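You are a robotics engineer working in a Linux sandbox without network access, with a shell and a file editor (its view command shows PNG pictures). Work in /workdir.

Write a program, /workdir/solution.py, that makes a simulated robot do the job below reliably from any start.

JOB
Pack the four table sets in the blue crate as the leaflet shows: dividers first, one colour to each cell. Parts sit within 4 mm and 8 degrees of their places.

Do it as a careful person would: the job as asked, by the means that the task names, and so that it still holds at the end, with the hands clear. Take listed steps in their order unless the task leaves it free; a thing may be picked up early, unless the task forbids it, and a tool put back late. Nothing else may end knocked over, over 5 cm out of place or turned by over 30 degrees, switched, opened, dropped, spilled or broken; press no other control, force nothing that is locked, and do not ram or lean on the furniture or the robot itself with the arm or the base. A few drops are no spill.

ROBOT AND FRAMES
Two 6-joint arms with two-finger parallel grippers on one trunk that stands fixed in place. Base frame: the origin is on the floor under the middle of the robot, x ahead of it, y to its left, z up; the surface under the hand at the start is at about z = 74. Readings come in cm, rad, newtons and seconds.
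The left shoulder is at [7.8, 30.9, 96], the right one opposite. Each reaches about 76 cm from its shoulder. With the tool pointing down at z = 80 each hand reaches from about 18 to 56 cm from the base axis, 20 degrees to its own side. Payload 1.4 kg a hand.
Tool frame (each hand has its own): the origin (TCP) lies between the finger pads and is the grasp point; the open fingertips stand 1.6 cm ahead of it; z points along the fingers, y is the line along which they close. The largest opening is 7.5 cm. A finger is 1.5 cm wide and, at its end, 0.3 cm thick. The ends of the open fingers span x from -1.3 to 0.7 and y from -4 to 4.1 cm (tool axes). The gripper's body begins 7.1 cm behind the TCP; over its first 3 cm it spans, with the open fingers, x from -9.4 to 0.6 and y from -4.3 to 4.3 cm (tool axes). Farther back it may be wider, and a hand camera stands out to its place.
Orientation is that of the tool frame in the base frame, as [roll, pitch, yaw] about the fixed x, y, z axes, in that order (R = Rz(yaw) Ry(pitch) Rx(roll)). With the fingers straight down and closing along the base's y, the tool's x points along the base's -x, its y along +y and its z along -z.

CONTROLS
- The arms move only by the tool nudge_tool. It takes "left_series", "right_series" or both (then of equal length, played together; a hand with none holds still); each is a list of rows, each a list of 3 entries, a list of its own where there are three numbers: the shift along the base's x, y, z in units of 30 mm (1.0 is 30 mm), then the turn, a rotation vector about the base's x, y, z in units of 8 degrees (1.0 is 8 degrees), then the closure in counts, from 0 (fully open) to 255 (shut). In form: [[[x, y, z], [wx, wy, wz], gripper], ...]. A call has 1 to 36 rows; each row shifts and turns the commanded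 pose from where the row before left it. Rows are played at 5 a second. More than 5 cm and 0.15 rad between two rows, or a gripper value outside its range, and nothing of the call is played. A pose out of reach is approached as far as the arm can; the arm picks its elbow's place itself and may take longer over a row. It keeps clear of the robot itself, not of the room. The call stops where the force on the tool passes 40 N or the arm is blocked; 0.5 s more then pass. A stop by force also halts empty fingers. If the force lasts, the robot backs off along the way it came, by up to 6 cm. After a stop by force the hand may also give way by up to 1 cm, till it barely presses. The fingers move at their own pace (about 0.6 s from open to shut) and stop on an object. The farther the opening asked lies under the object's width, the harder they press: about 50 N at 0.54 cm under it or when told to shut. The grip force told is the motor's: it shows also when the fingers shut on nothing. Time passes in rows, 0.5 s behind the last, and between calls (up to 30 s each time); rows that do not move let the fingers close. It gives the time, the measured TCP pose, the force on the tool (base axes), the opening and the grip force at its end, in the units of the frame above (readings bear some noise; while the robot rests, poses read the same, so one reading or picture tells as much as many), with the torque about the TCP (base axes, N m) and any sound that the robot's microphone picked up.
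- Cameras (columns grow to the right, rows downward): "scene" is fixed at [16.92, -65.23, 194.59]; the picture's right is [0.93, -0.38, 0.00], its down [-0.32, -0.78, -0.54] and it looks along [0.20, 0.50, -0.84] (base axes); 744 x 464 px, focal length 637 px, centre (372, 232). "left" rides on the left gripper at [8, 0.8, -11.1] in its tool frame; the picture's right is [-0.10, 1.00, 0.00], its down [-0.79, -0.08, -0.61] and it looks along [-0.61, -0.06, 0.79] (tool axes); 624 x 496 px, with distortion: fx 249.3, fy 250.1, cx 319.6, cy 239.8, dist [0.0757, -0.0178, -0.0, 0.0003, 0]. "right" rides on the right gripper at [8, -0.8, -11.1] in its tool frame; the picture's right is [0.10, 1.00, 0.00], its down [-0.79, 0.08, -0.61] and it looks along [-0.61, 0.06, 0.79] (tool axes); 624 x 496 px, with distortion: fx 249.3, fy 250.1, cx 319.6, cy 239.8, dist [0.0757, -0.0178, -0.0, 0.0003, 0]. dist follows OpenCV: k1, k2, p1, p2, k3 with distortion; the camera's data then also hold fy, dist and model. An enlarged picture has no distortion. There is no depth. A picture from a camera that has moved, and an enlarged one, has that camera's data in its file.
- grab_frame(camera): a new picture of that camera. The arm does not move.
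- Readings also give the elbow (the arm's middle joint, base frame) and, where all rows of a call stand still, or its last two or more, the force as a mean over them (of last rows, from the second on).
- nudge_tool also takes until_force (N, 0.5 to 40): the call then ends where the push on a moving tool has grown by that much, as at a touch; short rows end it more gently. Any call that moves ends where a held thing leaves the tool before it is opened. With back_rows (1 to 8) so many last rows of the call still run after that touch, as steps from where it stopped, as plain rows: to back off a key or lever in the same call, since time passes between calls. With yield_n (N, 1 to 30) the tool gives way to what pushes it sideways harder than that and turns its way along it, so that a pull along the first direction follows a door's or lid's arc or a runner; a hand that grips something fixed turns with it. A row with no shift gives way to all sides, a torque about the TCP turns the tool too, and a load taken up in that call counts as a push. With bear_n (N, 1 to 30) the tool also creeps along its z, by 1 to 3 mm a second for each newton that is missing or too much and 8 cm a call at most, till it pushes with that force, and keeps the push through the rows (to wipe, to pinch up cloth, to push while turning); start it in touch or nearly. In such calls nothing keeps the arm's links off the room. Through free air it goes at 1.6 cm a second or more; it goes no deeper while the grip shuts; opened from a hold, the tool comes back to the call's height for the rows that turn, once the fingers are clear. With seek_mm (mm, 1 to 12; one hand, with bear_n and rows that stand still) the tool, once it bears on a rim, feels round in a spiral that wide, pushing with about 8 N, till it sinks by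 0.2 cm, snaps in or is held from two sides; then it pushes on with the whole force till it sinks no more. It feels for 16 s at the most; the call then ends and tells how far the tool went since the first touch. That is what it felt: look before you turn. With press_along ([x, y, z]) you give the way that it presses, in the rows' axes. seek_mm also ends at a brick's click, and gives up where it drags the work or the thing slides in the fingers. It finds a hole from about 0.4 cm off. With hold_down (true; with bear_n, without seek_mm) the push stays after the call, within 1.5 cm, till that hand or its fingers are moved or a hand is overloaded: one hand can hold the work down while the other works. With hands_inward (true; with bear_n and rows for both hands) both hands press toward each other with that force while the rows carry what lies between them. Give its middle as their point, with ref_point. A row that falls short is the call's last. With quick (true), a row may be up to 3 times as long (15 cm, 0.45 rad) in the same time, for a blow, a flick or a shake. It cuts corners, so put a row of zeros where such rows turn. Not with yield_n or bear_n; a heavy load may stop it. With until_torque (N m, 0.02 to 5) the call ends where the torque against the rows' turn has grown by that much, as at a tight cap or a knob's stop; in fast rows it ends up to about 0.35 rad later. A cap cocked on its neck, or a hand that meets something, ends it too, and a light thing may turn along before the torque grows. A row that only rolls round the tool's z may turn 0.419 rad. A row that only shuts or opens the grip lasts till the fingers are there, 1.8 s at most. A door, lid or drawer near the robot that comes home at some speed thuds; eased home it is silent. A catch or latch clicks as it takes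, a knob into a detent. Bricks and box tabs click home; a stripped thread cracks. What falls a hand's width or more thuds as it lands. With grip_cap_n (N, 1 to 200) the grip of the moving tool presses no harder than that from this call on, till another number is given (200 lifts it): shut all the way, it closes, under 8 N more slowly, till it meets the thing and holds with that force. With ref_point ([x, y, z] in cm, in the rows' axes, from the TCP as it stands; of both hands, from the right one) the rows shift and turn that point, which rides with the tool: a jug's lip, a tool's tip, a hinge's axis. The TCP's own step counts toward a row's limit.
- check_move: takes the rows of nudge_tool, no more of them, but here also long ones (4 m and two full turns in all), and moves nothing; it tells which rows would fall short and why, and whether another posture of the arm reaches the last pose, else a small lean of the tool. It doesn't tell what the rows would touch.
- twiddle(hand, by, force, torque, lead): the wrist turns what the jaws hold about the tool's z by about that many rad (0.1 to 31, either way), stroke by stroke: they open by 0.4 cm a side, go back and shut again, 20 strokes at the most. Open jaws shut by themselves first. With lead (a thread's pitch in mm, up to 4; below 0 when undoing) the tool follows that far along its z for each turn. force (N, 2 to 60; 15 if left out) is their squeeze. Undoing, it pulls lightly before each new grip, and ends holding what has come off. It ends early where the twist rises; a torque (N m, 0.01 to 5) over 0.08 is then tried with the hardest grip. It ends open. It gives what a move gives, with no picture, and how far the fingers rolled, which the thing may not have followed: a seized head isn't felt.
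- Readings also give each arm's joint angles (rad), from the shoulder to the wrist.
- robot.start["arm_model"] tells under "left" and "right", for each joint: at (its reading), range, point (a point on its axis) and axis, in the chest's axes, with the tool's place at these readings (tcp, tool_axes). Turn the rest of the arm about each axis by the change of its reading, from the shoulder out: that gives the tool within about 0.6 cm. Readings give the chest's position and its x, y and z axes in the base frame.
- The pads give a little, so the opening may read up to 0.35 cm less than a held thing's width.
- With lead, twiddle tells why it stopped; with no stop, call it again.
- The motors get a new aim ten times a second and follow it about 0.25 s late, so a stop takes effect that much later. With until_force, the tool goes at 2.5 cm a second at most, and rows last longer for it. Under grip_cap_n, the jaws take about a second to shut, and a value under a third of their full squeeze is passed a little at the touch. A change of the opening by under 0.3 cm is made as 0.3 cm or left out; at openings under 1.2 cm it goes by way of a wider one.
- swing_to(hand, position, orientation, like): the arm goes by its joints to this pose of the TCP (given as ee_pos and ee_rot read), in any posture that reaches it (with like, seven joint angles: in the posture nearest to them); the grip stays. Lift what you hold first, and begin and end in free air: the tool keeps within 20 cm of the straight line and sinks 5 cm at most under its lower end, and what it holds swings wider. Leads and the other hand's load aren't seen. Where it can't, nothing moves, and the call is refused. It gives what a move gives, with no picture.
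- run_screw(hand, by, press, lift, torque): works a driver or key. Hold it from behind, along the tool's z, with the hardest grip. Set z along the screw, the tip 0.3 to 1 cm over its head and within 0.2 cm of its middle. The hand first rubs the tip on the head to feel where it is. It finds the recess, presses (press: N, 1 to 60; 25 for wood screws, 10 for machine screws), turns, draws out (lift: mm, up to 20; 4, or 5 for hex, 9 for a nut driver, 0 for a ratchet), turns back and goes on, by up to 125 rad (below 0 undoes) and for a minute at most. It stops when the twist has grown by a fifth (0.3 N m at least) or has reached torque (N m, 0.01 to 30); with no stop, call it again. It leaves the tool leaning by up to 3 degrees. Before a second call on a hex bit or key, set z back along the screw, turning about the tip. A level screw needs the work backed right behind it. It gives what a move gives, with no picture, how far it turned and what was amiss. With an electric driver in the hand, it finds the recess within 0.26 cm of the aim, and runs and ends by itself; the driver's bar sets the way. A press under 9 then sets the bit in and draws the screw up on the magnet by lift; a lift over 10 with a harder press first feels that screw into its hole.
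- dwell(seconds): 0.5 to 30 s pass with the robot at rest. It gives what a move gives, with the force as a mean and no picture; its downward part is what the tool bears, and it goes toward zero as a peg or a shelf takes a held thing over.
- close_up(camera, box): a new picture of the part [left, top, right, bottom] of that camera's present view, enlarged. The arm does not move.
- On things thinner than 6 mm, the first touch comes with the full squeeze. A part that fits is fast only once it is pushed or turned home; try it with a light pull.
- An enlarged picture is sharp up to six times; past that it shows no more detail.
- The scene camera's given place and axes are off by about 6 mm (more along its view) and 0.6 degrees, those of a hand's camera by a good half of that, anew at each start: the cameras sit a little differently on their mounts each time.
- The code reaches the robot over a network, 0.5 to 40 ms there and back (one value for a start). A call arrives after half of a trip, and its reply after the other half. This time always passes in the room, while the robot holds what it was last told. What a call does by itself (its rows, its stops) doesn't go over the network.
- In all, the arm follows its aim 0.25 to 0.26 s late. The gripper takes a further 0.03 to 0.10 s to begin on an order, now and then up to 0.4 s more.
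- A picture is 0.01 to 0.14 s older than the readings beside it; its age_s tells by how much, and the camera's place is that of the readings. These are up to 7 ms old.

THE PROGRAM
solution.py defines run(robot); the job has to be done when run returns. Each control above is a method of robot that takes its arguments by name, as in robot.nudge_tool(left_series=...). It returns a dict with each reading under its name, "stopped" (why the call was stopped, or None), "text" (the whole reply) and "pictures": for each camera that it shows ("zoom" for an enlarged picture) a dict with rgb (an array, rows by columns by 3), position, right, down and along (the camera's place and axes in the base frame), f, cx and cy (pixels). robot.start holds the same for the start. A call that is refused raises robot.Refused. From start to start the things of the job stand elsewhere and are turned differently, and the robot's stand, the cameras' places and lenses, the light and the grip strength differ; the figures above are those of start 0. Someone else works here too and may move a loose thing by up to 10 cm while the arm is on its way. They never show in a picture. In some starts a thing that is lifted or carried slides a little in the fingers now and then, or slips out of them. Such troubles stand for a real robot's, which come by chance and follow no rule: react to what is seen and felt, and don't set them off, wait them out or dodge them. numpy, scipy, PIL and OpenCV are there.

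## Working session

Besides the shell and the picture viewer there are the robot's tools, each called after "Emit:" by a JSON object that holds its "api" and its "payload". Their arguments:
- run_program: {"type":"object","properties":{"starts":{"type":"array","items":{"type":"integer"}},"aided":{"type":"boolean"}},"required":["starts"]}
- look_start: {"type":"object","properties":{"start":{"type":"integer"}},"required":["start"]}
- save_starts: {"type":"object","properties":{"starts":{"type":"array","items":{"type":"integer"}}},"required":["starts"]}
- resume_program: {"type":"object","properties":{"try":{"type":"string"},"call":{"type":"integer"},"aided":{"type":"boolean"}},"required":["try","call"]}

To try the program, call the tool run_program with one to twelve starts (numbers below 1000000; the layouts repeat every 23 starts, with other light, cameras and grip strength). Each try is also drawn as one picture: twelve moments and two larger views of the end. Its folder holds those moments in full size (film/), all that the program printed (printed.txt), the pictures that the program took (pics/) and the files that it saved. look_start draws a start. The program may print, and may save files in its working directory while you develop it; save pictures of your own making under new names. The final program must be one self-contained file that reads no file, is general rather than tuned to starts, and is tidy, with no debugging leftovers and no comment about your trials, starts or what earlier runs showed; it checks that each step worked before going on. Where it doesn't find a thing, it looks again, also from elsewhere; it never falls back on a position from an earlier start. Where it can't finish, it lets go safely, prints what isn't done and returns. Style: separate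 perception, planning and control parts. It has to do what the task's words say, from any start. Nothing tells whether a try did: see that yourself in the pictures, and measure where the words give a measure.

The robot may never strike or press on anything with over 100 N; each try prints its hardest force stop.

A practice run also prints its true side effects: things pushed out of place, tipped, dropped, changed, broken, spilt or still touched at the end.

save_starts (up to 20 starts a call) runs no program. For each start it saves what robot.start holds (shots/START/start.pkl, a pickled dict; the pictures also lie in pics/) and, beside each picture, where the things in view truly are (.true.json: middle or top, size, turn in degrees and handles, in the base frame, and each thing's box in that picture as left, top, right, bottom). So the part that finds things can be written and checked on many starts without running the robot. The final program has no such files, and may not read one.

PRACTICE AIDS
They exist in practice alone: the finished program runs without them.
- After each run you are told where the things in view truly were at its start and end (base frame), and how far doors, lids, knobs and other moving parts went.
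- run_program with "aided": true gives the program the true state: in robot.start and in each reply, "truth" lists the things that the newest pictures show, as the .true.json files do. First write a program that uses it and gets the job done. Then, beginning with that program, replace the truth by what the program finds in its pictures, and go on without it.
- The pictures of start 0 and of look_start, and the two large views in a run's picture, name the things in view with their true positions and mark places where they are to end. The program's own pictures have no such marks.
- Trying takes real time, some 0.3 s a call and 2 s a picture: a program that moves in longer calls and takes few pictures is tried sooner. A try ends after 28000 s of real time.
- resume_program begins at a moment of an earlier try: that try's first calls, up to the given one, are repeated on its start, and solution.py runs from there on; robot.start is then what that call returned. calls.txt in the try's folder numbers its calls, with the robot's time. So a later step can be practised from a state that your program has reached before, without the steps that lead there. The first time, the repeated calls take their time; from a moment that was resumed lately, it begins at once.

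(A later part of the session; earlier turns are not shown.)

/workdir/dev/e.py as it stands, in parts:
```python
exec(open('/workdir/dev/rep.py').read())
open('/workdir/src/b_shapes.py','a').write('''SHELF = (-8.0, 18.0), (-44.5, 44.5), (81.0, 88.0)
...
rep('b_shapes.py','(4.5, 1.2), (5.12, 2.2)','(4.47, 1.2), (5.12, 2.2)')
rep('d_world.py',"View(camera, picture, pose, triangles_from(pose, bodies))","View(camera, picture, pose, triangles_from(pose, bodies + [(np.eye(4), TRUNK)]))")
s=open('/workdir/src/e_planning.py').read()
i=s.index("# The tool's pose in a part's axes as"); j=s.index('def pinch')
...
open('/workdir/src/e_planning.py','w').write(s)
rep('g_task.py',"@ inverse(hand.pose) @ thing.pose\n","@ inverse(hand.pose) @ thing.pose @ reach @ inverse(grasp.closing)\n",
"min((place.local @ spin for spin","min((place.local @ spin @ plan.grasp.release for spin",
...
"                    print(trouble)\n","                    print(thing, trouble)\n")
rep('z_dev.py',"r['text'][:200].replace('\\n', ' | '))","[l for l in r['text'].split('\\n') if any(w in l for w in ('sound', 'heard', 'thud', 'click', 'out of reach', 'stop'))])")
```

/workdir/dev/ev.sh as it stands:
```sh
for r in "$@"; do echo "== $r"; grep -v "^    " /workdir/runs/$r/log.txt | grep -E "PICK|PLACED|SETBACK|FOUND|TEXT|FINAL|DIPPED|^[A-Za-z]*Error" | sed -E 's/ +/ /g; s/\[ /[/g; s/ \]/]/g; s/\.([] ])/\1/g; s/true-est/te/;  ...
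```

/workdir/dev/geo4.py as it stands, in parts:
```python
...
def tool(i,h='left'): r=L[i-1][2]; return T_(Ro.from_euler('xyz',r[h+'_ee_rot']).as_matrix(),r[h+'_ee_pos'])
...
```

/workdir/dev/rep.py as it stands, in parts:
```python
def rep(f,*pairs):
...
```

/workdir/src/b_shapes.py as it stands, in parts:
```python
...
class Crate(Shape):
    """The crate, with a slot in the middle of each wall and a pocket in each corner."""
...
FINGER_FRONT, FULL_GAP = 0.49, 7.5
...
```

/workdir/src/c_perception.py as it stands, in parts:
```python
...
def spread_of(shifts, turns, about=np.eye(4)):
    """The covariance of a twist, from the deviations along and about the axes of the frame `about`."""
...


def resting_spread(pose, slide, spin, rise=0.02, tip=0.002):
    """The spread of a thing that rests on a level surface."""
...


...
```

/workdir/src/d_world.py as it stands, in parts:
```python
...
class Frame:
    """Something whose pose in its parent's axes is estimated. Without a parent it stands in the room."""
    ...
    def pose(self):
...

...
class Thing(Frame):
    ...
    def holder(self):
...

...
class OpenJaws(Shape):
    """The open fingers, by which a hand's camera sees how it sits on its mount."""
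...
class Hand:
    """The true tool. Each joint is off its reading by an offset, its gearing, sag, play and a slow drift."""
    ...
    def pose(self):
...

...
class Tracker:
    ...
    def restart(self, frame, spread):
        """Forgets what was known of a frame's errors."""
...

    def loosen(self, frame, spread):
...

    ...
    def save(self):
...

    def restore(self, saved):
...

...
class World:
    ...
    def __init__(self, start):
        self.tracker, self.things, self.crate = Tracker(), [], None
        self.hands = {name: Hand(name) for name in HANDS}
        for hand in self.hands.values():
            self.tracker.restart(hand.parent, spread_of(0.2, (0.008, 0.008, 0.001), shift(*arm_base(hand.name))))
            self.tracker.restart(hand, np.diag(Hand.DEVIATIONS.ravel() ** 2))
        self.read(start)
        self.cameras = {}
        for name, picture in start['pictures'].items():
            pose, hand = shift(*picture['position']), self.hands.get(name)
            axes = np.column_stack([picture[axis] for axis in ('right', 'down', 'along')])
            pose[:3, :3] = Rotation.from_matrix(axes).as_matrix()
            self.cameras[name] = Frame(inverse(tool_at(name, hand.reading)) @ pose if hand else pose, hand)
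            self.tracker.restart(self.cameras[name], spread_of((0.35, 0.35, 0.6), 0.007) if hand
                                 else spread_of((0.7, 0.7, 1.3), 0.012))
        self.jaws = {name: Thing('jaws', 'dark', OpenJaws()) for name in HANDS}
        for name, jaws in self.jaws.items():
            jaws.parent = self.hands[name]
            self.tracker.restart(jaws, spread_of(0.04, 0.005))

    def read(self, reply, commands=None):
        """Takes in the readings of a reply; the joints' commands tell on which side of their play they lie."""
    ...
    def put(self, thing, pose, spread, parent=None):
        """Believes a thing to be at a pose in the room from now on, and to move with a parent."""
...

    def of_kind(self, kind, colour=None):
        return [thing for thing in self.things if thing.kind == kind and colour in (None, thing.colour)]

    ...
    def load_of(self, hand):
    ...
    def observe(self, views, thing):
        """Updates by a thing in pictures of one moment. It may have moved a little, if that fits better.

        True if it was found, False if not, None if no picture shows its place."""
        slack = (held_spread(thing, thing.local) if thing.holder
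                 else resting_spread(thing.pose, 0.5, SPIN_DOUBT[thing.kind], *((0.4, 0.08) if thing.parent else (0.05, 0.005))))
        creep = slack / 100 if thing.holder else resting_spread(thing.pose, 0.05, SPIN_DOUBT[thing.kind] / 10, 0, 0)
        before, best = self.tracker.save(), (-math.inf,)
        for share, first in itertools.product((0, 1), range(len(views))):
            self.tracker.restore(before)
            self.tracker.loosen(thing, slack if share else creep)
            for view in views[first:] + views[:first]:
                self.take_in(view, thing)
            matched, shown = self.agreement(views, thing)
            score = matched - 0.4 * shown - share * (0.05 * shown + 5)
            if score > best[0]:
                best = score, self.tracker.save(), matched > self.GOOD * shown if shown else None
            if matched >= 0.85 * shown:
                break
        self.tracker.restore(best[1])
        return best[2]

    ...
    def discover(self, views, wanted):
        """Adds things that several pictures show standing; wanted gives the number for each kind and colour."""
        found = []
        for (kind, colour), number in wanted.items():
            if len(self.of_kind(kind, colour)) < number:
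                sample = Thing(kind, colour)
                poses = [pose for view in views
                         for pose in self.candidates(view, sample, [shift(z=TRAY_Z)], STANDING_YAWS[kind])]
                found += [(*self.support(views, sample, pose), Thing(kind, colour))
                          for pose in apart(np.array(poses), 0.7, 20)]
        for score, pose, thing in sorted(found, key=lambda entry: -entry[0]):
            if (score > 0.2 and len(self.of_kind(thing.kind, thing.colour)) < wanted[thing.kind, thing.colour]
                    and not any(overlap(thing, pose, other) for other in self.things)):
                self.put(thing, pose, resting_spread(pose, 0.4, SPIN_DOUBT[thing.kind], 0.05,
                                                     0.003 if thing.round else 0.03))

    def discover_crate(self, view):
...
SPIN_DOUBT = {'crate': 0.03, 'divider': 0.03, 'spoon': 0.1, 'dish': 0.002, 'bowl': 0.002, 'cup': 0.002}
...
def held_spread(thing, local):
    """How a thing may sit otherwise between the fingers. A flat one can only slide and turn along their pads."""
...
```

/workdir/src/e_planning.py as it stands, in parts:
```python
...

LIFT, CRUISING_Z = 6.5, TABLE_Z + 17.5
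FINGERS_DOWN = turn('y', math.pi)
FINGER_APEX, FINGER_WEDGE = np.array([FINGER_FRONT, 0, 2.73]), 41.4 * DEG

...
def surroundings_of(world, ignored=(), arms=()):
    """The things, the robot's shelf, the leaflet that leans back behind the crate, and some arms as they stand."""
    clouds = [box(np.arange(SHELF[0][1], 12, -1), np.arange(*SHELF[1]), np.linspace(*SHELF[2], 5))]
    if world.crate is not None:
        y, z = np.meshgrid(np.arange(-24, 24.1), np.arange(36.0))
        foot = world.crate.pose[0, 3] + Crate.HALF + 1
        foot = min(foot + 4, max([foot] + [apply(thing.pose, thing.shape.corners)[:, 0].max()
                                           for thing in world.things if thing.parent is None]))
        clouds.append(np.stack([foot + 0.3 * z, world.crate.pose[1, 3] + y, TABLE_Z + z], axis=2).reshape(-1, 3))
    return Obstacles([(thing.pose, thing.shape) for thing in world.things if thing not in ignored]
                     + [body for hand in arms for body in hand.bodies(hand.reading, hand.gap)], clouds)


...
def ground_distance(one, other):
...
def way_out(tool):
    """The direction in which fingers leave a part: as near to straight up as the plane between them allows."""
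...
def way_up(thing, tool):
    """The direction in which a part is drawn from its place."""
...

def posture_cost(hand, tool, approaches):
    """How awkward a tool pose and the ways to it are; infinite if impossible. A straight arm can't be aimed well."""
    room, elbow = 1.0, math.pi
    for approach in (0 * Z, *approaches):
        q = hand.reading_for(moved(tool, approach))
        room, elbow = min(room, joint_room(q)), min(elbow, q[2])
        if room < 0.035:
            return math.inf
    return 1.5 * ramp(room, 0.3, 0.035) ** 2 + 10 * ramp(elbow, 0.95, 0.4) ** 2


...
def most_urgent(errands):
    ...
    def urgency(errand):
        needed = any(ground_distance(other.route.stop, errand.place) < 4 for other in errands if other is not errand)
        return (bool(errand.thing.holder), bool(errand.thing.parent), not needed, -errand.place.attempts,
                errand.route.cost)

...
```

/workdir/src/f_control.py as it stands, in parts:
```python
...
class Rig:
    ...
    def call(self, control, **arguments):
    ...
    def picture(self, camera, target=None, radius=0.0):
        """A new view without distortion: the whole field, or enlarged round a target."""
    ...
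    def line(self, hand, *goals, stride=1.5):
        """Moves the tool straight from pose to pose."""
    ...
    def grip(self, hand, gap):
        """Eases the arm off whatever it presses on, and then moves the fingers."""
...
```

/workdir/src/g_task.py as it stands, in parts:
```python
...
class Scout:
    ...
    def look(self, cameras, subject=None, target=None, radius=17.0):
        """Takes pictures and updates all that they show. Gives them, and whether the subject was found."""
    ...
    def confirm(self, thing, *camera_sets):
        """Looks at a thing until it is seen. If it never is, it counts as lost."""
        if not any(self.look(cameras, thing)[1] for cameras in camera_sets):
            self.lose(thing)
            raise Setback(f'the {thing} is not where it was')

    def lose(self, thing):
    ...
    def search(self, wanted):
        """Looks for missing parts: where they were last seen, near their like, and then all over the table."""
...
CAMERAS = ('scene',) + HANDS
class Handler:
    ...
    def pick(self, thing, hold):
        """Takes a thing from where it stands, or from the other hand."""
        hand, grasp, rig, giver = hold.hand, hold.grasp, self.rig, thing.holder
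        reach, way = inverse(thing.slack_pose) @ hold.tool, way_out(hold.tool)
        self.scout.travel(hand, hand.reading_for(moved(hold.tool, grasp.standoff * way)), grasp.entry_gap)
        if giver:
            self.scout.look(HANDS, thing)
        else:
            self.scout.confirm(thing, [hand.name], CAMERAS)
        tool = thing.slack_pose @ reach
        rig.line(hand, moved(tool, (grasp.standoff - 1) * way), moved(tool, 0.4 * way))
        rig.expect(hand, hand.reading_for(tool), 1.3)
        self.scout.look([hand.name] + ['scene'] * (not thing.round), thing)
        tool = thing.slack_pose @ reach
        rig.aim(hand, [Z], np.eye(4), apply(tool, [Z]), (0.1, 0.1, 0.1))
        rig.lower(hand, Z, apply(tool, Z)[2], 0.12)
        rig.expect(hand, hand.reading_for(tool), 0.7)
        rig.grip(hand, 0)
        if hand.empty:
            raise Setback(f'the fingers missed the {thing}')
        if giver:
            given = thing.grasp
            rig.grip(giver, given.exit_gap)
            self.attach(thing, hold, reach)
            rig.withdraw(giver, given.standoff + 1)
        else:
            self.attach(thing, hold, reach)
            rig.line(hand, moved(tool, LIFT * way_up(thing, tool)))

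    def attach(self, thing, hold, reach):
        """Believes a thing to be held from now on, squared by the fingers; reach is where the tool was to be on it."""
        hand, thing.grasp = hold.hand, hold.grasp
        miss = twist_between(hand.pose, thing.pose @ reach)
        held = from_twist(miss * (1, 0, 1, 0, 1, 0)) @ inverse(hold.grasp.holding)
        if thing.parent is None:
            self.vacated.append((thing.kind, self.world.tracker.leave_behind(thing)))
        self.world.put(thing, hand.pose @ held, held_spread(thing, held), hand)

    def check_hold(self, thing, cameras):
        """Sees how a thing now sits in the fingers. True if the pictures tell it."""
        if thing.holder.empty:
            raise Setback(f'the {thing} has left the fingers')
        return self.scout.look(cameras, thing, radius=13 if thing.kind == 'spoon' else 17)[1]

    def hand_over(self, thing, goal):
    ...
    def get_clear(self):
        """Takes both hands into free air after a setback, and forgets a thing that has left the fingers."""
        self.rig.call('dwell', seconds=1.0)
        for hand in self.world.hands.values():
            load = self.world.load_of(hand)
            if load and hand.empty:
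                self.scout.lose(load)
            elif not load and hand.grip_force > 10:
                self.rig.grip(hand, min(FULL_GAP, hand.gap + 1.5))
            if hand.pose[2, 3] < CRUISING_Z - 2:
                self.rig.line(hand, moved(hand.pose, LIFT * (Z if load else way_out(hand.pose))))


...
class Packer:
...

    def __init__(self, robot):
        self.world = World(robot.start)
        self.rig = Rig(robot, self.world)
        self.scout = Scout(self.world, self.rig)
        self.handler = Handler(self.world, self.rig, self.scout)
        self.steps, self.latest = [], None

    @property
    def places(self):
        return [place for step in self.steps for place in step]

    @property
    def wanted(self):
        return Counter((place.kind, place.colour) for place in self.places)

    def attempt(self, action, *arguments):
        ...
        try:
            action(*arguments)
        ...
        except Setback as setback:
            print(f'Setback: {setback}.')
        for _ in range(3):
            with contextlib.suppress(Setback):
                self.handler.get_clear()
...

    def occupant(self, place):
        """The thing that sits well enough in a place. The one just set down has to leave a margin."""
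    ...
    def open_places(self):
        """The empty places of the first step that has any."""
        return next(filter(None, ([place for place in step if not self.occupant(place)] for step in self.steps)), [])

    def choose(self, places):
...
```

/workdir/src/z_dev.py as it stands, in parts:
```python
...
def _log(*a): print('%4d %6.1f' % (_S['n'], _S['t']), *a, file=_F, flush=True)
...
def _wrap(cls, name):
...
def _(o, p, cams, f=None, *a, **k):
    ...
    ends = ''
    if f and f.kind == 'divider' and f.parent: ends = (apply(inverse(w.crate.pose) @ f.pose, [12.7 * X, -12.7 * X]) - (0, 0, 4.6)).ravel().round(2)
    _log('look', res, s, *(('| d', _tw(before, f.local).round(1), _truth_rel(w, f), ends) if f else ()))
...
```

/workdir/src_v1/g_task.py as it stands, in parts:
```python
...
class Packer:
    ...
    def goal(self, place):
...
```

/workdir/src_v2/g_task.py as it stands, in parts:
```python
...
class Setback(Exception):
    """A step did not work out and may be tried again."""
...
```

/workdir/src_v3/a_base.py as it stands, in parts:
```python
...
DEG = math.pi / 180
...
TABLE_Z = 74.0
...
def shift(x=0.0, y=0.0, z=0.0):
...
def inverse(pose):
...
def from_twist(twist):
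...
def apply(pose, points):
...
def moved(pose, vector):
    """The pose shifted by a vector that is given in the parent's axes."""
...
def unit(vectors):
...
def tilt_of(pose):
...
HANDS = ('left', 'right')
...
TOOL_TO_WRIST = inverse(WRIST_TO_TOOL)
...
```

View /workdir/dev/a.png

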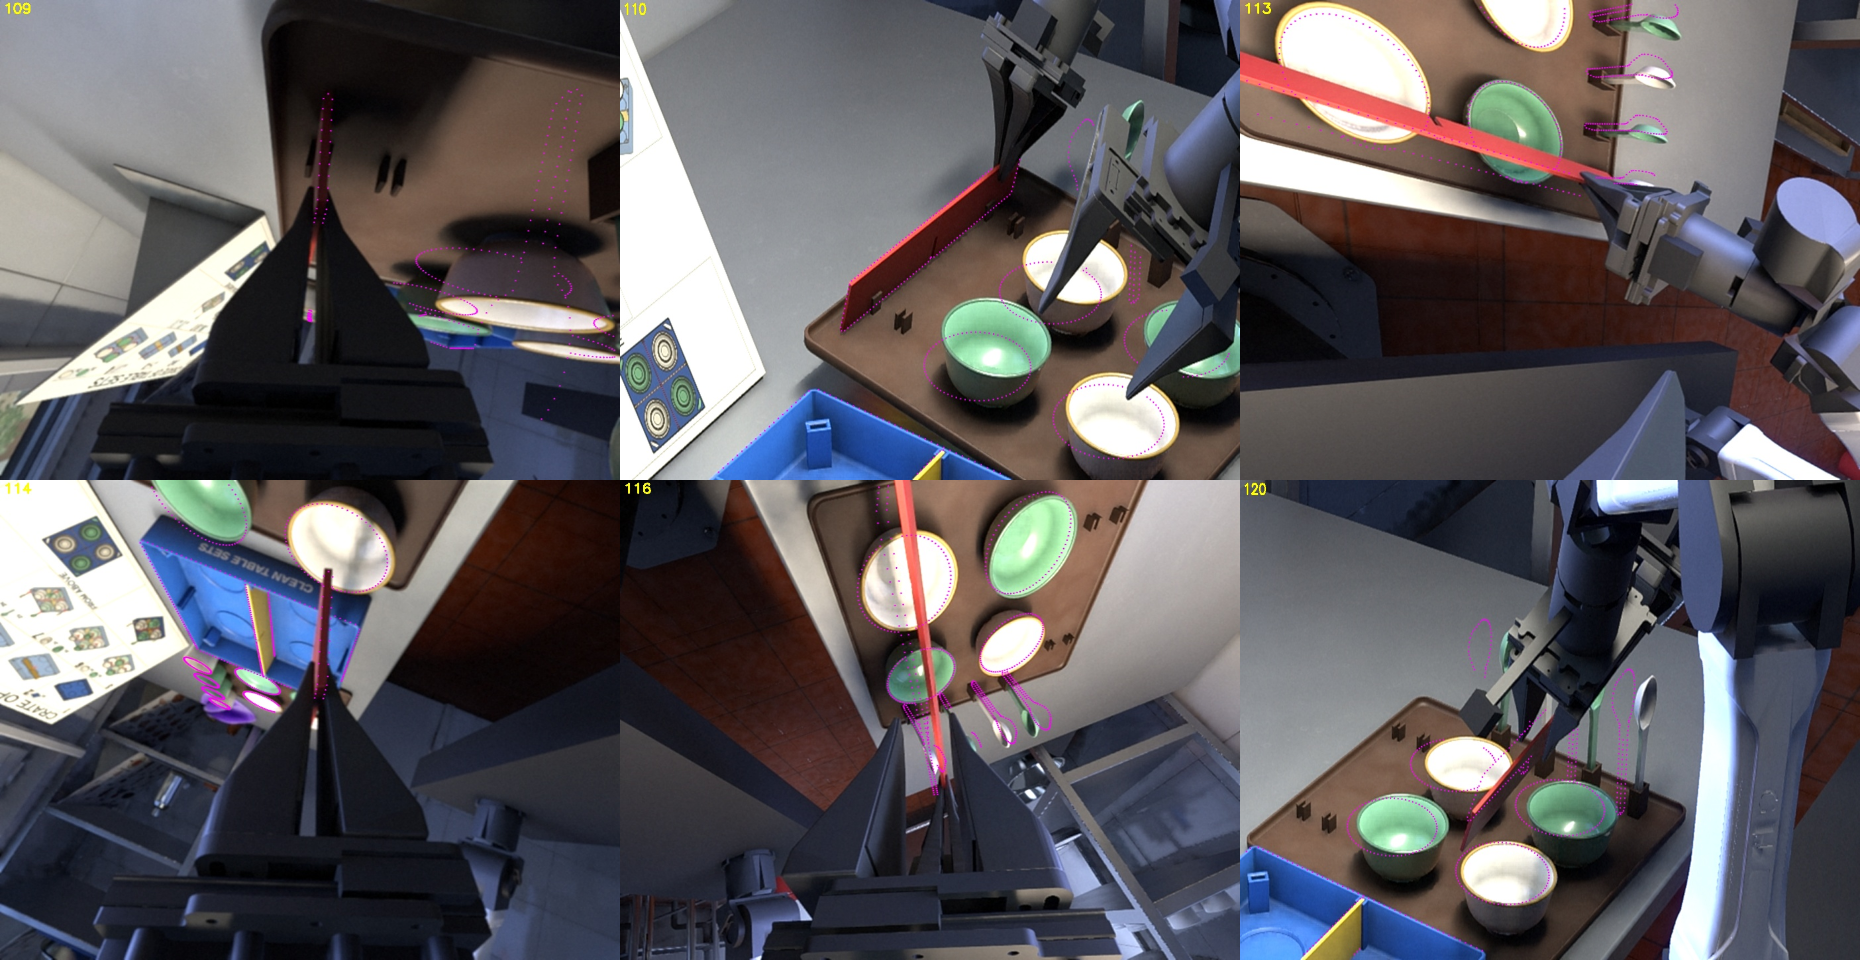

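```bash
cd /workdir; ls runs; for r in runs/0*; do n=$(grep -c "grip 0 ->" $r/log.txt 2>/dev/null); [ "${n:-0}" -gt 0 ] && echo "$r grips $n slips: $(grep -E "TEXT" $r/log.txt | cut -c1-110 | tr '\n' ';')"; done 2>/dev/null | cut -c1-420; sh dev/ev.sh 018_start13 | cut -c1-150
```

```text
002_start1
004_start11
005_start11
006_start11
007_start11
008_start3
008_start6
009_start11
009_start3
010_start11
010_start3
011_start3
012_start12
013_start11
013_start12
013_start3
014_start3
015_start1
015_start3
016_start12
016_start7
017_start12
017_start7
018_start13
018_start2
019_start2
019_start4
020_start16
020_start3
021_start50
021_start54
runs/017_start12 grips 9 slips: 
runs/017_start7 grips 12 slips: 
runs/018_start13 grips 13 slips:  229  394.1 TEXT stopped in row 13 (left hand): the held thing left the tool; the commanded pose is now the me; 342  592.9 TEXT stopped in row 10 (left hand): the held thing left the tool; the commanded pose is now the me;
runs/018_start2 grips 6 slips: 
runs/019_start2 grips 24 slips:  617  943.0 TEXT None ['heard: thud'];
runs/019_start4 grips 24 slips: 
runs/020_start16 grips 5 slips: 
runs/020_start3 grips 2 slips:  108  223.3 TEXT stopped in row 30 (left hand): the arm was blocked; the commanded pose is now the measured on;
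runs/021_start50 grips 8 slips: 
runs/021_start54 grips 22 slips: 
== 018_start13
36 FOUND 18 {('spoon', 'green'): 1}
44 FOUND 19 {}
45 PICK ydiv12 r c1.6 off-9.9 tilt45 lean-2 elbow0.98 | 60 PICK ydiv12 l c0.5 off-5.7 tilt8 lean44 elbow2.31 | 100 PLACED ydiv12 [0.5 -0.2 0] tilt0.0 
101 PICK rdiv16 r c2.8 off-9.9 tilt45 lean-8 elbow0.87 | 117 PICK rdiv16 l c0.5 off-5.7 tilt8 lean45 elbow2.33 | 157 PLACED rdiv16 [-0.2 -0.4 0] tilt0
157 PICK gdis10 l c0.3 off-0.5 tilt33 lean-33 elbow1.78 | 178 PLACED gdis10 [1 -0.4 -0.1] tilt0.1 misfit0.27 te [-0.8 0.6 0.5] tilt0/0
178 PICK wdis4 l c0.3 off0.5 tilt33 lean33 elbow2.55 | 200 PLACED wdis4 [0.1 2 -0.1] tilt0.0 misfit0.49 te [-0.4 0.3 0.5] tilt0/0
200 PICK wdis3 l c0.3 off-0.5 tilt33 lean-33 elbow1.22 | 221 PLACED wdis3 [0.1 0.3 -0] tilt0.1 misfit0.08 te [0.1 0.4 0.4] tilt0/0
221 PICK gdis0 l c0.2 off-0.5 tilt33 lean-33 elbow1.28 | 229 TEXT stopped in row 13 (left hand): the held thing left the tool; the commanded pose is n
229 SETBACK the left arm was stopped: stopped in row 13 (left hand): the held thing left the tool; the commanded pose is now the measured one
240 FOUND 19 {}
241 PICK gdis18 l c0.1 off-0.5 tilt33 lean-33 elbow1.19 | 261 PLACED gdis18 [1.5 -0.7 -0.1] tilt0.0 misfit0.42 te [0.2 0.5 0.5] tilt0/0
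262 PICK wbow6 l c0.0 off0.5 tilt22 lean10 elbow1.10 | 288 PLACED wbow6 [0 1.2 0.5] tilt0.1 misfit0.33 te [-0.3 0 -0.6] tilt0/0
288 PICK gbow7 l c0.0 off-0.7 tilt11 lean-10 elbow1.24 | 309 PLACED gbow7 [-1.8 1.6 0.2] tilt0.4 misfit0.58 
310 PICK wbow11 l c0.0 off-0.7 tilt11 lean-10 elbow1.89 | 332 PLACED wbow11 [0.5 2.4 0.4] tilt0.1 misfit0.64 te [-0.2 0.3 -0.6] tilt0/0
333 PICK gbow8 l c0.0 off-0.7 tilt11 lean-10 elbow1.39 | 342 TEXT stopped in row 10 (left hand): the held thing left the tool; the commanded pose is n
342 SETBACK the left arm was stopped: stopped in row 10 (left hand): the held thing left the tool; the commanded pose is now the measured one
353 FOUND 18 {('bowl', 'green'): 1}
361 FOUND 18 {('bowl', 'green'): 1}
368 FOUND 18 {('bowl', 'green'): 1}
375 FOUND 18 {('bowl', 'green'): 1}
383 FOUND 18 {('bowl', 'green'): 1}
391 FOUND 18 {('bowl', 'green'): 1}
391 SETBACK a green bowl was not found
too setbacks
```

```bash
cd /workdir; cat src/b_shapes.py
```

```text
# ------------------------------------------------------------------------------------------------------
# Shapes. The origin of a thing is the middle of its foot, with z up.
# ------------------------------------------------------------------------------------------------------

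BEAD_RADIUS = 0.15

# Points on visible edges, each with the outward normal of the plane through the edge and the eye, and with whether
# the thing goes on beyond it, in shade.
Outline = namedtuple('Outline', 'points normals shaded')


def joined(outlines):
    return Outline(*(np.concatenate(column) for column in zip(*outlines)))


def box(x, y, z):
    return np.array(list(itertools.product(x, y, z)), float)


def circle(count):
    angles = np.arange(count) * 2 * math.pi / count
    return np.stack([np.cos(angles), np.sin(angles), np.zeros(count)], axis=1)


def behind(points, triangles, slack):
    """Which points lie more than slack behind a triangle, as seen from the origin."""
    first, second, third = triangles.transpose(1, 0, 2)
    duals = np.stack([np.cross(second, third), np.cross(third, first), np.cross(first, second)])
    volumes = (duals[0] * first).sum(axis=1)
    weights = (duals / np.where(abs(volumes) < 1e-9, np.inf, volumes)[:, None]) @ points.T
    distances = np.linalg.norm(points, axis=1)
    return ((weights > 0).all(axis=0) & (weights.sum(axis=0) * (distances - slack) > distances)).any(axis=0)


class Solid:
    """A convex body."""

    def __init__(self, points):
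        hull = ConvexHull(points)
        self.corners = points[hull.vertices]
        self.low, self.high = points.min(axis=0), points.max(axis=0)
        self.planes = np.unique(hull.equations.round(5), axis=0)
        self.triangles = points[hull.simplices]
        normals = hull.equations[:, :3]
        self.creases = [(points[np.delete(hull.simplices[face], k)], normals[[face, other]])
                        for (face, k), other in np.ndenumerate(hull.neighbors)
                        if face < other and normals[face] @ normals[other] < 0.9999]

    def crease_points(self, spacing):
        """Points along the edges, with the edge's direction and the normals of its two faces."""
        for (start, end), faces in self.creases:
            count = math.ceil(np.linalg.norm(end - start) / spacing)
            for i in range(count):
                yield start + (end - start) * (i + 0.5) / count, unit(end - start), faces

    def distance(self, points, limit):
        """The distance to the nearest point, up to a limit; negative if a point is inside."""
        near = points[((points > self.low - limit) & (points < self.high + limit)).all(axis=1)]
        return (near @ self.planes[:, :3].T + self.planes[:, 3]).max(axis=1).min(initial=limit)


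class Shape:
    """A union of convex bodies. Faces that are seen more obliquely than by the angle gloss only mirror the room."""

    def __init__(self, pieces, bulky=False, gloss=0.0, ridged=False):
        self.solids, self.gloss = [Solid(piece) for piece in pieces], gloss
        self.corners = np.concatenate([solid.corners for solid in self.solids])
        self.triangles = np.concatenate([solid.triangles for solid in self.solids])
        creases = [entry for solid in self.solids for entry in solid.crease_points(0.45)]
        self.edge_points, self.edge_directions, self.edge_faces = (np.array(column) for column in zip(*creases))
        self.ridges = ridged & (abs(self.edge_directions[:, 2]) > 0.999) & (abs(self.edge_faces.prod(axis=1)).sum(axis=1) < 0.01)
        points = np.concatenate([self.corners, self.surface_points(400) if bulky else self.edge_points])
        self.cloud = points[np.unique((points / 0.3).round(), axis=0, return_index=True)[1]]
        self.middle = (self.corners.min(axis=0) + self.corners.max(axis=0)) / 2
        self.radius = np.linalg.norm(self.corners - self.middle, axis=1).max()

    def outline(self, eye):
        rays = self.edge_points - eye
        facing = np.einsum('nfi,ni->nf', self.edge_faces, unit(rays))
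        rim = (facing.min(axis=1) < -self.gloss) & (facing.max(axis=1) > -self.gloss)
        rim |= self.ridges & (facing.max(axis=1) < -0.3)
        rim &= abs((unit(rays) * self.edge_directions).sum(axis=1)) < 0.97
        normals = unit(np.cross(self.edge_directions[rim], rays[rim]))
        normals *= np.sign((normals * self.edge_faces[rim].sum(axis=1)).sum(axis=1))[:, None]
        free = ~behind(rays[rim] + 0.05 * normals, self.triangles - eye, -1e3) | (facing[rim].max(axis=1) < 0)
        return Outline(self.edge_points[rim][free], normals[free], np.full(free.sum(), False))

    def surface_points(self, count):
        """Points spread evenly over the surface."""
        random = np.random.default_rng(0)
        sides = self.triangles[:, 1:] - self.triangles[:, :1]
        areas = np.cumsum(np.linalg.norm(np.cross(sides[:, 0], sides[:, 1]), axis=1))
        chosen = self.triangles[np.searchsorted(areas, (np.arange(count) + 0.5) / count * areas[-1])]
        return np.einsum('nk,nki->ni', random.dirichlet([2, 2, 2], count), chosen)


class Vessel(Shape):
    """A dish, bowl or cup: a turned wall, given as (radius, height) pairs, under a beaded rim."""

    def __init__(self, wall, rim):
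        self.wall = np.array(wall, float)
        self.rim_radius, self.rim_z = rim
        profile = wall[:-1] + [(self.rim_radius + BEAD_RADIUS, self.rim_z + BEAD_RADIUS / 2)]
        super().__init__([np.concatenate([radius * circle(28) + z * Z for radius, z in profile])])

    def rim_points(self, count):
        return self.rim_radius * circle(count) + self.rim_z * Z

    def outline(self, eye):
        """The bead's middle line. From below, the wall hides its far side."""
        points, side = self.rim_points(72), np.sign(eye[2] - self.rim_z)
        normals = side * unit(np.cross(points - eye, np.cross(Z, points)))
        free = np.full(72, True) if side > 0 else ~behind(points - eye, self.triangles - eye, 1.0)
        return Outline(points[free], normals[free], np.full(free.sum(), False))


class Crate(Shape):
    """The crate, with a slot in the middle of each wall and a pocket in each corner."""
    HALF, HEIGHT, FLOOR, CELL, POCKET, POCKET_TOP = 13.1, 4.6, 0.4, 6.475, 11.05, 3.4

    def __init__(self):
        wall = box((self.HALF - 0.3, self.HALF), (-self.HALF, self.HALF), (0, self.HEIGHT))
        slot = box((12.0, 12.8), (-0.5, 0.5), (0, self.HEIGHT))
        pocket = apply(shift(self.POCKET, self.POCKET) @ turn('z', 45 * DEG),
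                       box((-0.6, 0.6), (-0.95, 0.95), (0, self.POCKET_TOP)))
        floor = box((-self.HALF, self.HALF), (-self.HALF, self.HALF), (0, self.FLOOR))
        super().__init__([floor] + [apply(turn('z', quarter * 90 * DEG), piece)
                                    for quarter in range(4) for piece in (wall, slot, pocket)])

    def outline(self, eye):
        """The outer side of the walls' rounded tops."""
        rounding, sides = 0.12, []
        for outward in circle(4):
            along = np.cross(Z, outward)
            points = ((self.HALF - rounding) * outward + (self.HEIGHT - rounding) * Z
                      + np.linspace(-12.5, 12.5, 44)[:, None] * along)
            normals = unit(np.cross(points - eye, along))
            if eye @ outward > self.HALF + 0.06 * eye[2]:
                sides.append(Outline(points + rounding * (0.87 * outward + 0.5 * Z), normals, np.full(44, True)))
            else:
                sides.append(Outline(points + rounding * normals, normals, np.full(44, False)))
        return joined(sides)


def divider_shape(bridge):
    """A strip along x; bridge is the range of heights that its notch leaves standing."""
    sides = (-0.15, 0.15)
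    return Shape([box((-12.7, -0.21), sides, (0, 4.2)), box((0.21, 12.7), sides, (0, 4.2)),
                  box((-0.21, 0.21), sides, bridge)], gloss=0.12)


def spoon_shape():
    """A spoon that stands on its handle, with its hollow toward -x."""
    ring = np.roll(circle(20), 1, axis=1)
    head = np.concatenate([ring * (0, width, length) + (depth, 0, 10.2)
                           for depth, width, length in ((-0.2, 1.9, 2.4), (0.0, 1.9, 2.4), (0.9, 1.1, 1.3))])
    neck = np.concatenate([box((-0.2, 0.2), (-0.55, 0.55), (7.0,)), box((-0.2, 0.2), (-0.78, 0.78), (8.0,))])
    return Shape([box((-0.2, 0.2), (-0.55, 0.55), (0, 7.0)), neck, head], ridged=True)


CRATE = Crate()
DIVIDERS = {'yellow': divider_shape((0, 2.1)), 'red': divider_shape((2.1, 4.2))}
SHAPES = {'crate': CRATE, 'spoon': spoon_shape(),
          'dish': Vessel([(3.0, 0), (4.47, 1.2), (5.12, 2.2)], (5.05, 2.25)),
          'bowl': Vessel([(2.1, 0), (3.4, 1.2), (4.05, 2.4), (4.42, 4.5)], (4.365, 4.65)),
          'cup': Vessel([(1.55, 0), (2.3, 0.9), (2.6, 1.8), (2.8, 5.4)], (2.75, 5.65))}

# A finger's sections from its tip back: z, the x of its slanted side, and the y of its inner and outer face.
FINGER_SECTIONS = ((1.51, -0.58, 0.03, 0.26), (0.0, -1.91, 0.03, 0.54), (-1.2, -2.97, 0.1, 0.77),
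                   (-2.65, -4.3, 0.19, 1.38), (-4.35, -6.8, 0.27, 2.09), (-5.1, -9.4, 0.3, 2.4),
                   (-6.1, -9.4, 0.3, 2.45))
FINGER_FRONT, FULL_GAP = 0.49, 7.5


def finger_shape(sign, sections, margin=0.0):
    """The finger on one side of the tool's y, with the jaws shut."""
    slices = [box((back - margin, FINGER_FRONT + margin), (sign * (inner - margin), sign * (outer + margin)),
                  (z + margin,)) for z, back, inner, outer in sections]
    return Shape([np.concatenate(pair) for pair in zip(slices, slices[1:])])


FINGERS = {sign: finger_shape(sign, FINGER_SECTIONS) for sign in (-1, 1)}
FINGER_COVERS = {sign: finger_shape(sign, FINGER_SECTIONS, 0.15) for sign in (-1, 1)}
PALM = Shape([box((-9.6, 0.8), (-4.5, 4.5), (-8.8, -6.1)), box((-7.4, -1.4), (-3, 3), (-19.5, -8.8))], bulky=True)
HAND_CAMERA = {hand: Shape([box((7.2, 10.6), (0.9 * side - 1.4, 0.9 * side + 1.4), (-13.9, -10.5)),
                            box((-1.4, 7.2), (-0.5 * side, 1.3 * side), (-14.5, -11.7))])
               for hand, side in SIDE.items()}
ARM_LINKS = [Shape([np.concatenate(parts)], bulky=True) for parts in (
    [box((-4.5, 4.5), (-5, 5), (-4, UPPER_ARM + 4.5))],
    [box((-4, 5), (-4.5, 4.5), (-4, 9.5)), box((28,), (-3.5, 3.5), (2.5, 9.5))],
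    [box((-3,), (-3.5, 3.5), (-3, 5)), box((4, 11), (-3.5, 3.5), (-3.5, 10))])]
SHELF = (-8.0, 18.0), (-44.5, 44.5), (81.0, 88.0)
TRUNK = Shape([box(*SHELF), np.concatenate([3.3 * circle(8) + (-4, 0, z) for z in (88, 145)]),
               box((-8, 3), (-10, 10), (143, 153))])
```

```bash
cd /workdir; for r in 018_start13 019_start2 019_start4 020_start16 020_start3 021_start54; do echo "== $r: $(grep -c 'look True' runs/$r/log.txt) true"; grep -E "look (False|None).*\| d" runs/$r/log.txt | sed -E 's/ +/ /g' | cut -c1-150 | head -12; done; echo; awk '/PICK/{n=$4} /look True/&&n{print n, $0}' runs/018_start13/log.txt | sed -E 's/ +/ /g' | python3 -c "
import sys,re
for l in sys.stdin:
    m=re.search(r'd \[([^]]*)\]',l); d=[float(x) for x in m[1].split()]
    if max(map(abs,d[:3]))>3.5 or max(map(abs,d[3:]))>3.5: print(l.strip()[:150])
"
```

```text
== 018_start13: 60 true
 67 144.0 look False l:32/32,47/101 s:61/61,10/21 | d [-0.5 -0. -0.3 -0. 0.3 -0. ] true-est [-8.8 -7.6 2.9] tilt 45/44 [ 0.74 -11.04 12.49 -13.98 -31.
== 019_start2: 156 true
 282 453.0 look False l:77/78,35/79 | d [-0. 0. -0. -0. 0. 0.] 
 435 670.6 look False l:28/33,3/72 r:58/64,0/0 | d [0. 0. 0. 0. 0. 0.] true-est [ 4.3 -0.2 0.4] tilt 0/0 
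 449 699.0 look False r:50/67,33/72 | d [0. 0. 0. 0. 0. 0.] true-est [-1.2 -0.9 0.1] tilt 1/1 
 521 802.0 look False l:37/47,38/72 | d [-0. -0.1 0. -0. -0. -0. ] true-est [ 1. -0.9 -1.6] tilt 0/0 
 619 943.0 look False l:86/99,10/59 r:99/120,48/69 | d [22.5 -3.1 2.5 9.6 -6.4 13.2] 
 622 943.0 look False s:70/70,0/0 l:86/98,9/49 r:93/120,52/68 | d [ 5.3 0.2 5.6 -0.1 -4.5 12.4] 
 706 1096.3 look False l:48/55,1/50 r:68/73,5/34 | d [0. 0. 0. 0. 0. 0.] 
 709 1096.3 look False s:71/71,0/0 l:49/55,0/49 r:68/73,7/35 | d [0. 0. 0. 0. 0. 0.] 
 833 1352.4 look False s:79/80,0/0 l:100/107,32/41 r:41/81,10/48 | d [ 10.3 14.7 -1.1 9.3 -3.3 -15.1] true-est [-0.7 10.2 0.6] tilt 4/10 
 845 1373.0 look False l:75/80,39/63 r:69/77,4/28 | d [-4.5 -5.8 -2.9 7. 10.3 3.7] true-est [ 4.9 -2.2 -22. ] tilt 63/12 
 890 1468.2 look False l:72/77,18/56 | d [ 0. -0. 0. 0. -0. -0.] true-est [ 0.1 7.7 -5. ] tilt 63/17 
== 019_start4: 152 true
 145 290.0 look False r:80/90,59/130 | d [ 0. -0. 0. 0. 0. 0.] true-est [-2.5 -0.7 -0.3] tilt 0/3 
 164 314.2 look False l:0/0,0/131 r:129/148,22/29 | d [ 0.5 0.1 2.9 0. -0.1 0. ] true-est [-2.6 -2.8 6.1] tilt 19/20 [-12.03 -9.36 12.21 -11.64 -34.75
 167 316.9 look False l:0/0,51/136 s:73/73,0/0 | d [ 0. 0. 0.1 0. -0.1 0. ] true-est [-4.1 -3. 6.4] tilt 19/20 [-11.99 -9.35 12.18 -11.57 -34.74 11.59
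 532 802.6 look False l:38/46,5/64 | d [0. 0. 0. 0. 0. 0.] true-est [-0.8 -0.1 -1.7] tilt 1/0 
 535 805.5 look False l:35/41,3/63 r:0/0,0/0 | d [0. 0. 0. 0. 0. 0.] true-est [-0.2 0.4 -1.4] tilt 1/0 
 542 813.6 look False l:39/41,0/64 r:0/0,0/0 | d [0. 0. 0. 0. 0. 0.] true-est [ 1.1 -0.2 -1.1] tilt 2/1 
 545 815.0 look False l:39/41,0/72 r:0/0,0/0 | d [0. 0. 0. 0. 0. 0.] true-est [0.4 4.1 1.1] tilt 0/0 
 586 879.6 look False l:48/65,37/74 | d [0. 0. 0. 0. 0. 0.] true-est [-4.3 0.8 1.2] tilt 2/0 
 589 882.8 look False l:36/41,15/72 r:93/111,33/38 | d [-0.1 1.2 0.1 1.8 -5.2 1.1] true-est [-1.6 -0.7 1.4] tilt 2/5 
 602 897.0 look False l:33/40,11/79 r:93/109,32/34 | d [-3.4 -0.6 0. 0.7 0.2 0. ] true-est [ 0.6 -2.6 0.4] tilt 0/1 
 617 922.2 look False l:40/49,33/74 r:89/104,16/24 | d [-5.2 -0.1 3.5 -0.1 -0.9 -0. ] true-est [ 0.8 -0.6 0.5] tilt 2/1 
== 020_start16: 31 true
== 020_start3: 10 true
 107 213.6 look False l:4/126,26/74 r:0/30,44/80 | d [ 2.2 17.5 -2.5 8.1 -1.6 -0.6] true-est [ -5.8 -21.5 14.4] tilt 52/33 
== 021_start54: 121 true
 159 275.0 look False l:64/70,0/65 | d [ 0. -0. 0. 0. 0. -0.] 
 162 275.0 look False s:89/90,0/72 l:67/70,0/65 r:162/162,0/31 | d [ 0.2 0.1 -0.1 -0. 0. -0. ] 
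 406 673.7 look False l:25/25,38/72 | d [ 0. -0. 0. 0. 0. -0.] true-est [ 0.2 -1.2 -0.8] tilt 0/0 
 412 685.6 look False l:50/57,28/70 | d [0. 0. 0. 0. 0. 0.] true-est [-0.6 -0.9 0.2] tilt 1/1 

ydiv12 64 140.6 look True l:28/28,96/111 r:168/171,21/21 | d [12.1 0.1 -3.4 0. -1.3 -0.1] true-est [-8.2 -8. 2.6] tilt 45/44 [ 0.73 -10.95 12.55 -13.8
ydiv12 76 161.7 look True l:111/114,38/45 r:142/150,117/117 | d [12.7 0. 2.5 0. -1. -0. ] true-est [ 1.3 1.7 -0.8] tilt 1/1 [ -0.15 -13.91 2.61 -0.12 
wbow6 273 480.8 look True l:103/119,51/61 | d [ 2.4 5.5 -0.4 4.3 -0.6 -0.7] true-est [ 0.8 -0.6 -0.1] tilt 6/5
gbow7 297 515.4 look True l:52/53,58/63 | d [ 0.4 3.3 -8.1 4.9 0.1 0.5]
wbow11 321 555.0 look True l:84/93,53/53 | d [-1.8 4.2 -4. 4.2 -0.7 0.3] true-est [-2.5 -0. 0.8] tilt 6/5
```

```bash
cd /workdir; cp -r src src_v4; python3 - <<'E'
exec(open('/workdir/dev/rep.py').read())
rep('d_world.py',
'''    @property
    def middle(self):
''','''    @property
    def in_crate(self):
        return isinstance(self.parent, Thing)

    @property
    def middle(self):
''',
'''        self.jaws = {name: Thing('jaws', 'dark', OpenJaws()) for name in HANDS}
''','''        self.trays = Frame(), Frame()
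        for tray in self.trays:
            self.tracker.restart(tray, spread_of(0, 0))
        self.jaws = {name: Thing('jaws', 'dark', OpenJaws()) for name in HANDS}
''',
'''    def of_kind(self, kind, colour=None):
''','''    def carrier_at(self, point):
        """What a thing that rests at a point moves with: the crate, or the tray on that side of it."""
        x, y, _ = apply(inverse(self.crate.pose), point)
        return self.crate if max(abs(x), abs(y)) < Crate.HALF else self.trays[int(y > 0)]

    def drag(self, carrier, point, vector, doubt):
        """Believes a tray or the crate to have been dragged at a point, by a vector give or take some doubt."""
        carrier.local = moved(carrier.local, vector)
        self.tracker.loosen(carrier, spread_of((doubt, doubt, 0), (0, 0, doubt / 20),
                                               inverse(carrier.local) @ shift(*point)))

    def unsettle(self):
        """Trusts what is known a little less, as is fitting after a surprise."""
        for hand in self.hands.values():
            self.tracker.loosen(hand, np.diag((Hand.DEVIATIONS.ravel() / 8) ** 2))
        for carrier, side in zip((*self.trays, self.crate), (-1, 1, 0)) if self.crate else ():
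            self.drag(carrier, self.crate.middle + 32 * side * Y, 0 * Z, 0.3)

    def of_kind(self, kind, colour=None):
''',
'''        slack = (held_spread(thing, thing.local) if thing.holder
                 else resting_spread(thing.pose, 0.5, SPIN_DOUBT[thing.kind], *((0.4, 0.08) if thing.parent else (0.05, 0.005))))
        creep = slack / 100 if thing.holder else resting_spread(thing.pose, 0.05, SPIN_DOUBT[thing.kind] / 10, 0, 0)
''','''        if thing.holder:
            slack = held_spread(thing, thing.local)
            creep = slack / 100
        else:
            rise, tip = (0.4, 0.08) if thing.in_crate or tilt_of(thing.pose) > 3 * DEG else (0.05, 0.005)
            slack = resting_spread(thing.pose, 0.5, SPIN_DOUBT[thing.kind], rise, tip)
            creep = resting_spread(thing.pose, 0.05, SPIN_DOUBT[thing.kind] / 10, 0, 0)
''',
'''                self.put(thing, pose, resting_spread(pose, 0.4, SPIN_DOUBT[thing.kind], 0.05,
                                                     0.003 if thing.round else 0.03))
''','''                spread = resting_spread(pose, 0.4, SPIN_DOUBT[thing.kind], 0.05, 0.003 if thing.round else 0.03)
                self.put(thing, pose, spread, self.carrier_at(pose[:3, 3]))
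''')
rep('e_planning.py',
'''for thing in world.things if thing.parent is None]))''','''for thing in world.things if not thing.holder]))''',
'''bool(errand.thing.parent), not needed''','''errand.thing.in_crate, not needed''',
'''def posture_cost(''','''def eased(thing, tool):
    """Where a tool goes before it draws a part out. A divider that leans too far jams in its clips, so the hand
    first swings upright about its wrist, and the tray slides along a little."""
    lean = math.asin(tool[2, 1]) if thing.kind == 'divider' and tilt_of(thing.pose) < 12 * DEG else 0.0
    swing = (lean - np.clip(lean, -CLIP_PLAY, CLIP_PLAY)) * unit(np.cross(Z, tool[:3, 1]))
    wrist = shift(*(tool @ TOOL_TO_WRIST)[:3, 3])
    swung = wrist @ from_twist([0, 0, 0, *swing]) @ inverse(wrist) @ tool
    return moved(swung, (tool - swung)[2, 3] * Z)


def posture_cost(''',
'''LIFT, CRUISING_Z = 6.5, TABLE_Z + 17.5
''','''LIFT, CRUISING_Z = 6.5, TABLE_Z + 17.5
CLIP_PLAY = 10 * DEG
''')
rep('g_task.py',
'''        if giver:
            self.scout.look(HANDS, thing)
        else:
            self.scout.confirm(thing, [hand.name], CAMERAS)
''','''        self.scout.confirm(thing, HANDS if giver else [hand.name], CAMERAS)
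''',
'''        """Looks at a thing until it is seen. If it never is, it counts as lost."""
        if not any(self.look(cameras, thing)[1] for cameras in camera_sets):
            self.lose(thing)
''','''        """Looks at a thing until it is seen. If it never is and no hand has it, it counts as lost."""
        if not any(self.look(cameras, thing)[1] for cameras in camera_sets):
            if not thing.holder:
                self.lose(thing)
''',
'''            self.attach(thing, hold, reach)
            rig.line(hand, moved(tool, LIFT * way_up(thing, tool)))
''','''            free = eased(thing, tool)
            slide = (free - tool)[:3, 3]
            doubt = 0.03 if thing.round else 0.2 + 0.3 * np.linalg.norm(slide)
            self.world.drag(thing.parent, tool[:3, 3], 0.7 * slide, doubt)
            self.attach(thing, hold, reach)
            if np.linalg.norm(slide) > 0.2:
                rig.line(hand, free, stride=0.5)
            rig.line(hand, moved(free, LIFT * way_up(thing, free)))
''',
'''        if thing.parent is None:
            self.vacated''','''        if thing.parent in self.world.trays:
            self.vacated''',
'''        if thing.holder.empty:
            raise Setback(f'the {thing} has left the fingers')
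        return self.scout.look(cameras, thing, radius=13 if thing.kind == 'spoon' else 17)[1]
''','''        _, seen = self.scout.look(cameras, thing, radius=13 if thing.kind == 'spoon' else 17)
        if thing.holder.empty and not seen:
            raise Setback(f'the {thing} has left the fingers')
        return seen
''',
'''        self.rig.call('dwell', seconds=1.0)
        for hand in self.world.hands.values():
            load = self.world.load_of(hand)
            if load and hand.empty:
                self.scout.lose(load)
            elif not load and hand.grip_force > 10:
                self.rig.grip(hand, min(FULL_GAP, hand.gap + 1.5))
            if hand.pose[2, 3] < CRUISING_Z - 2:
                self.rig.line(hand, moved(hand.pose, LIFT * (Z if load else way_out(hand.pose))))
''','''        self.rig.call('dwell', seconds=1.0)
        for hand in self.world.hands.values():
            load = self.world.load_of(hand)
            if not load and hand.grip_force > 10:
                self.rig.grip(hand, min(FULL_GAP, hand.gap + 1.5))
            if hand.pose[2, 3] < CRUISING_Z - 2:
                self.rig.line(hand, moved(hand.pose, LIFT * (Z if load else way_out(hand.pose))))
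            if load and hand.empty and not self.scout.look([hand.name], load)[1]:
                self.scout.lose(load)
''',
'''            print(f'Setback: {setback}.')
''','''            print(f'Setback: {setback}.')
        self.world.unsettle()
''',
'''        """The empty places of the first step that has any."""
        return next(filter(None, ([place for place in step if not self.occupant(place)] for step in self.steps)), [])
''','''        """The empty places with nothing packed above them, of the first step that has any."""
        def is_open(place):
            above = self.places[self.places.index(place):]
            return not any(self.occupant(other) for other in above if ground_distance(other, place) < 1)

        return next(filter(None, (list(filter(is_open, step)) for step in self.steps)), [])
''')
rep('z_dev.py',"if f and f.kind == 'divider' and f.parent:","if f and f.kind == 'divider' and (f.holder or f.in_crate):")
E
cat dev/x2.py
cat > dev/x2.py <<'E'
def _peek(p, t, seat, tag, ax):
    w = p.world; views = [p.rig.picture(c, t.middle, 17) for c in CAMERAS]; saved = w.tracker.save(); b = t.pose
    w.observe(views, w.crate); w.tracker.loosen(t, held_spread(t, t.local) / 9); r = w.observe(views, t)
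    f = lambda P: ((apply(P, t.shape.middle) - apply(seat.pose, t.shape.middle)) @ ax * 10).round(1)
    _log('DIPPED', tag, 'bel', f(b), 'seen', f(t.pose), 'lean', (t.pose[:3, 2] @ ax * 57)[:2].round(1)); w.tracker.restore(saved)
@_wrap(Handler, 'set_vessel')
def _(o, p, t, seat):
    o(p, t, seat)
    if t.kind == 'dish': return
    h = t.holder; r = unit((h.pose[:3, 3] - t.middle) * (1, 1, 0)) if t.kind == 'bowl' else unit(h.pose[:3, 0] * (1, 1, 0)); ax = np.column_stack([r, np.cross(Z, r), Z])
    _peek(p, t, seat, 'held', ax); _S['pk'] = (p, t, seat, 'open', ax)
@_wrap(Rig, 'withdraw')
def _(o, rig, h, d):
    if _S.get('pk'): _peek(*_S['pk'])
    o(rig, h, d)
@_wrap(Handler, 'put_down')
def _(o, p, t, goal, hold):
    try: o(p, t, goal, hold)
    finally:
        k = _S.pop('pk', None)
        if k: _log('TEXT end', ((t.middle - apply(goal.pose, t.shape.middle)) @ k[-1] * 10).round(1))
E
sh dev/build.sh dev/x2.py; python3 dev/t6.py div 10
```

```text
_MAXSB = 3
@_wrap(Handler, 'set_vessel')
def _(o, p, t, seat):
    o(p, t, seat); _log('DIPPED', ((t.pose - seat.pose)[:3, 3] * 10).round(1)); p.scout.look(HANDS, t); _log('TOUCHED', ((t.pose - seat.pose)[:3, 3] * 10).round(1), 'tooly', t.holder.pose[:3, 1]); _S['rel'] = (p, t, seat.parent)
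@_wrap(Rig, 'withdraw')
def _(o, rig, h):
    if _S.get('rel'):
        p, t, goal = _S.pop('rel'); p.scout.look(HANDS, t); _log('OPENED', ((t.pose - goal.pose)[:3, 3] * 10).round(1))
    o(rig, h)
2290 solution.py
10 [50  7]  dR8.3(o-3 t35 l12 e0.71) dR13.7(o-5 t22 l20 e0.76) 6s
```

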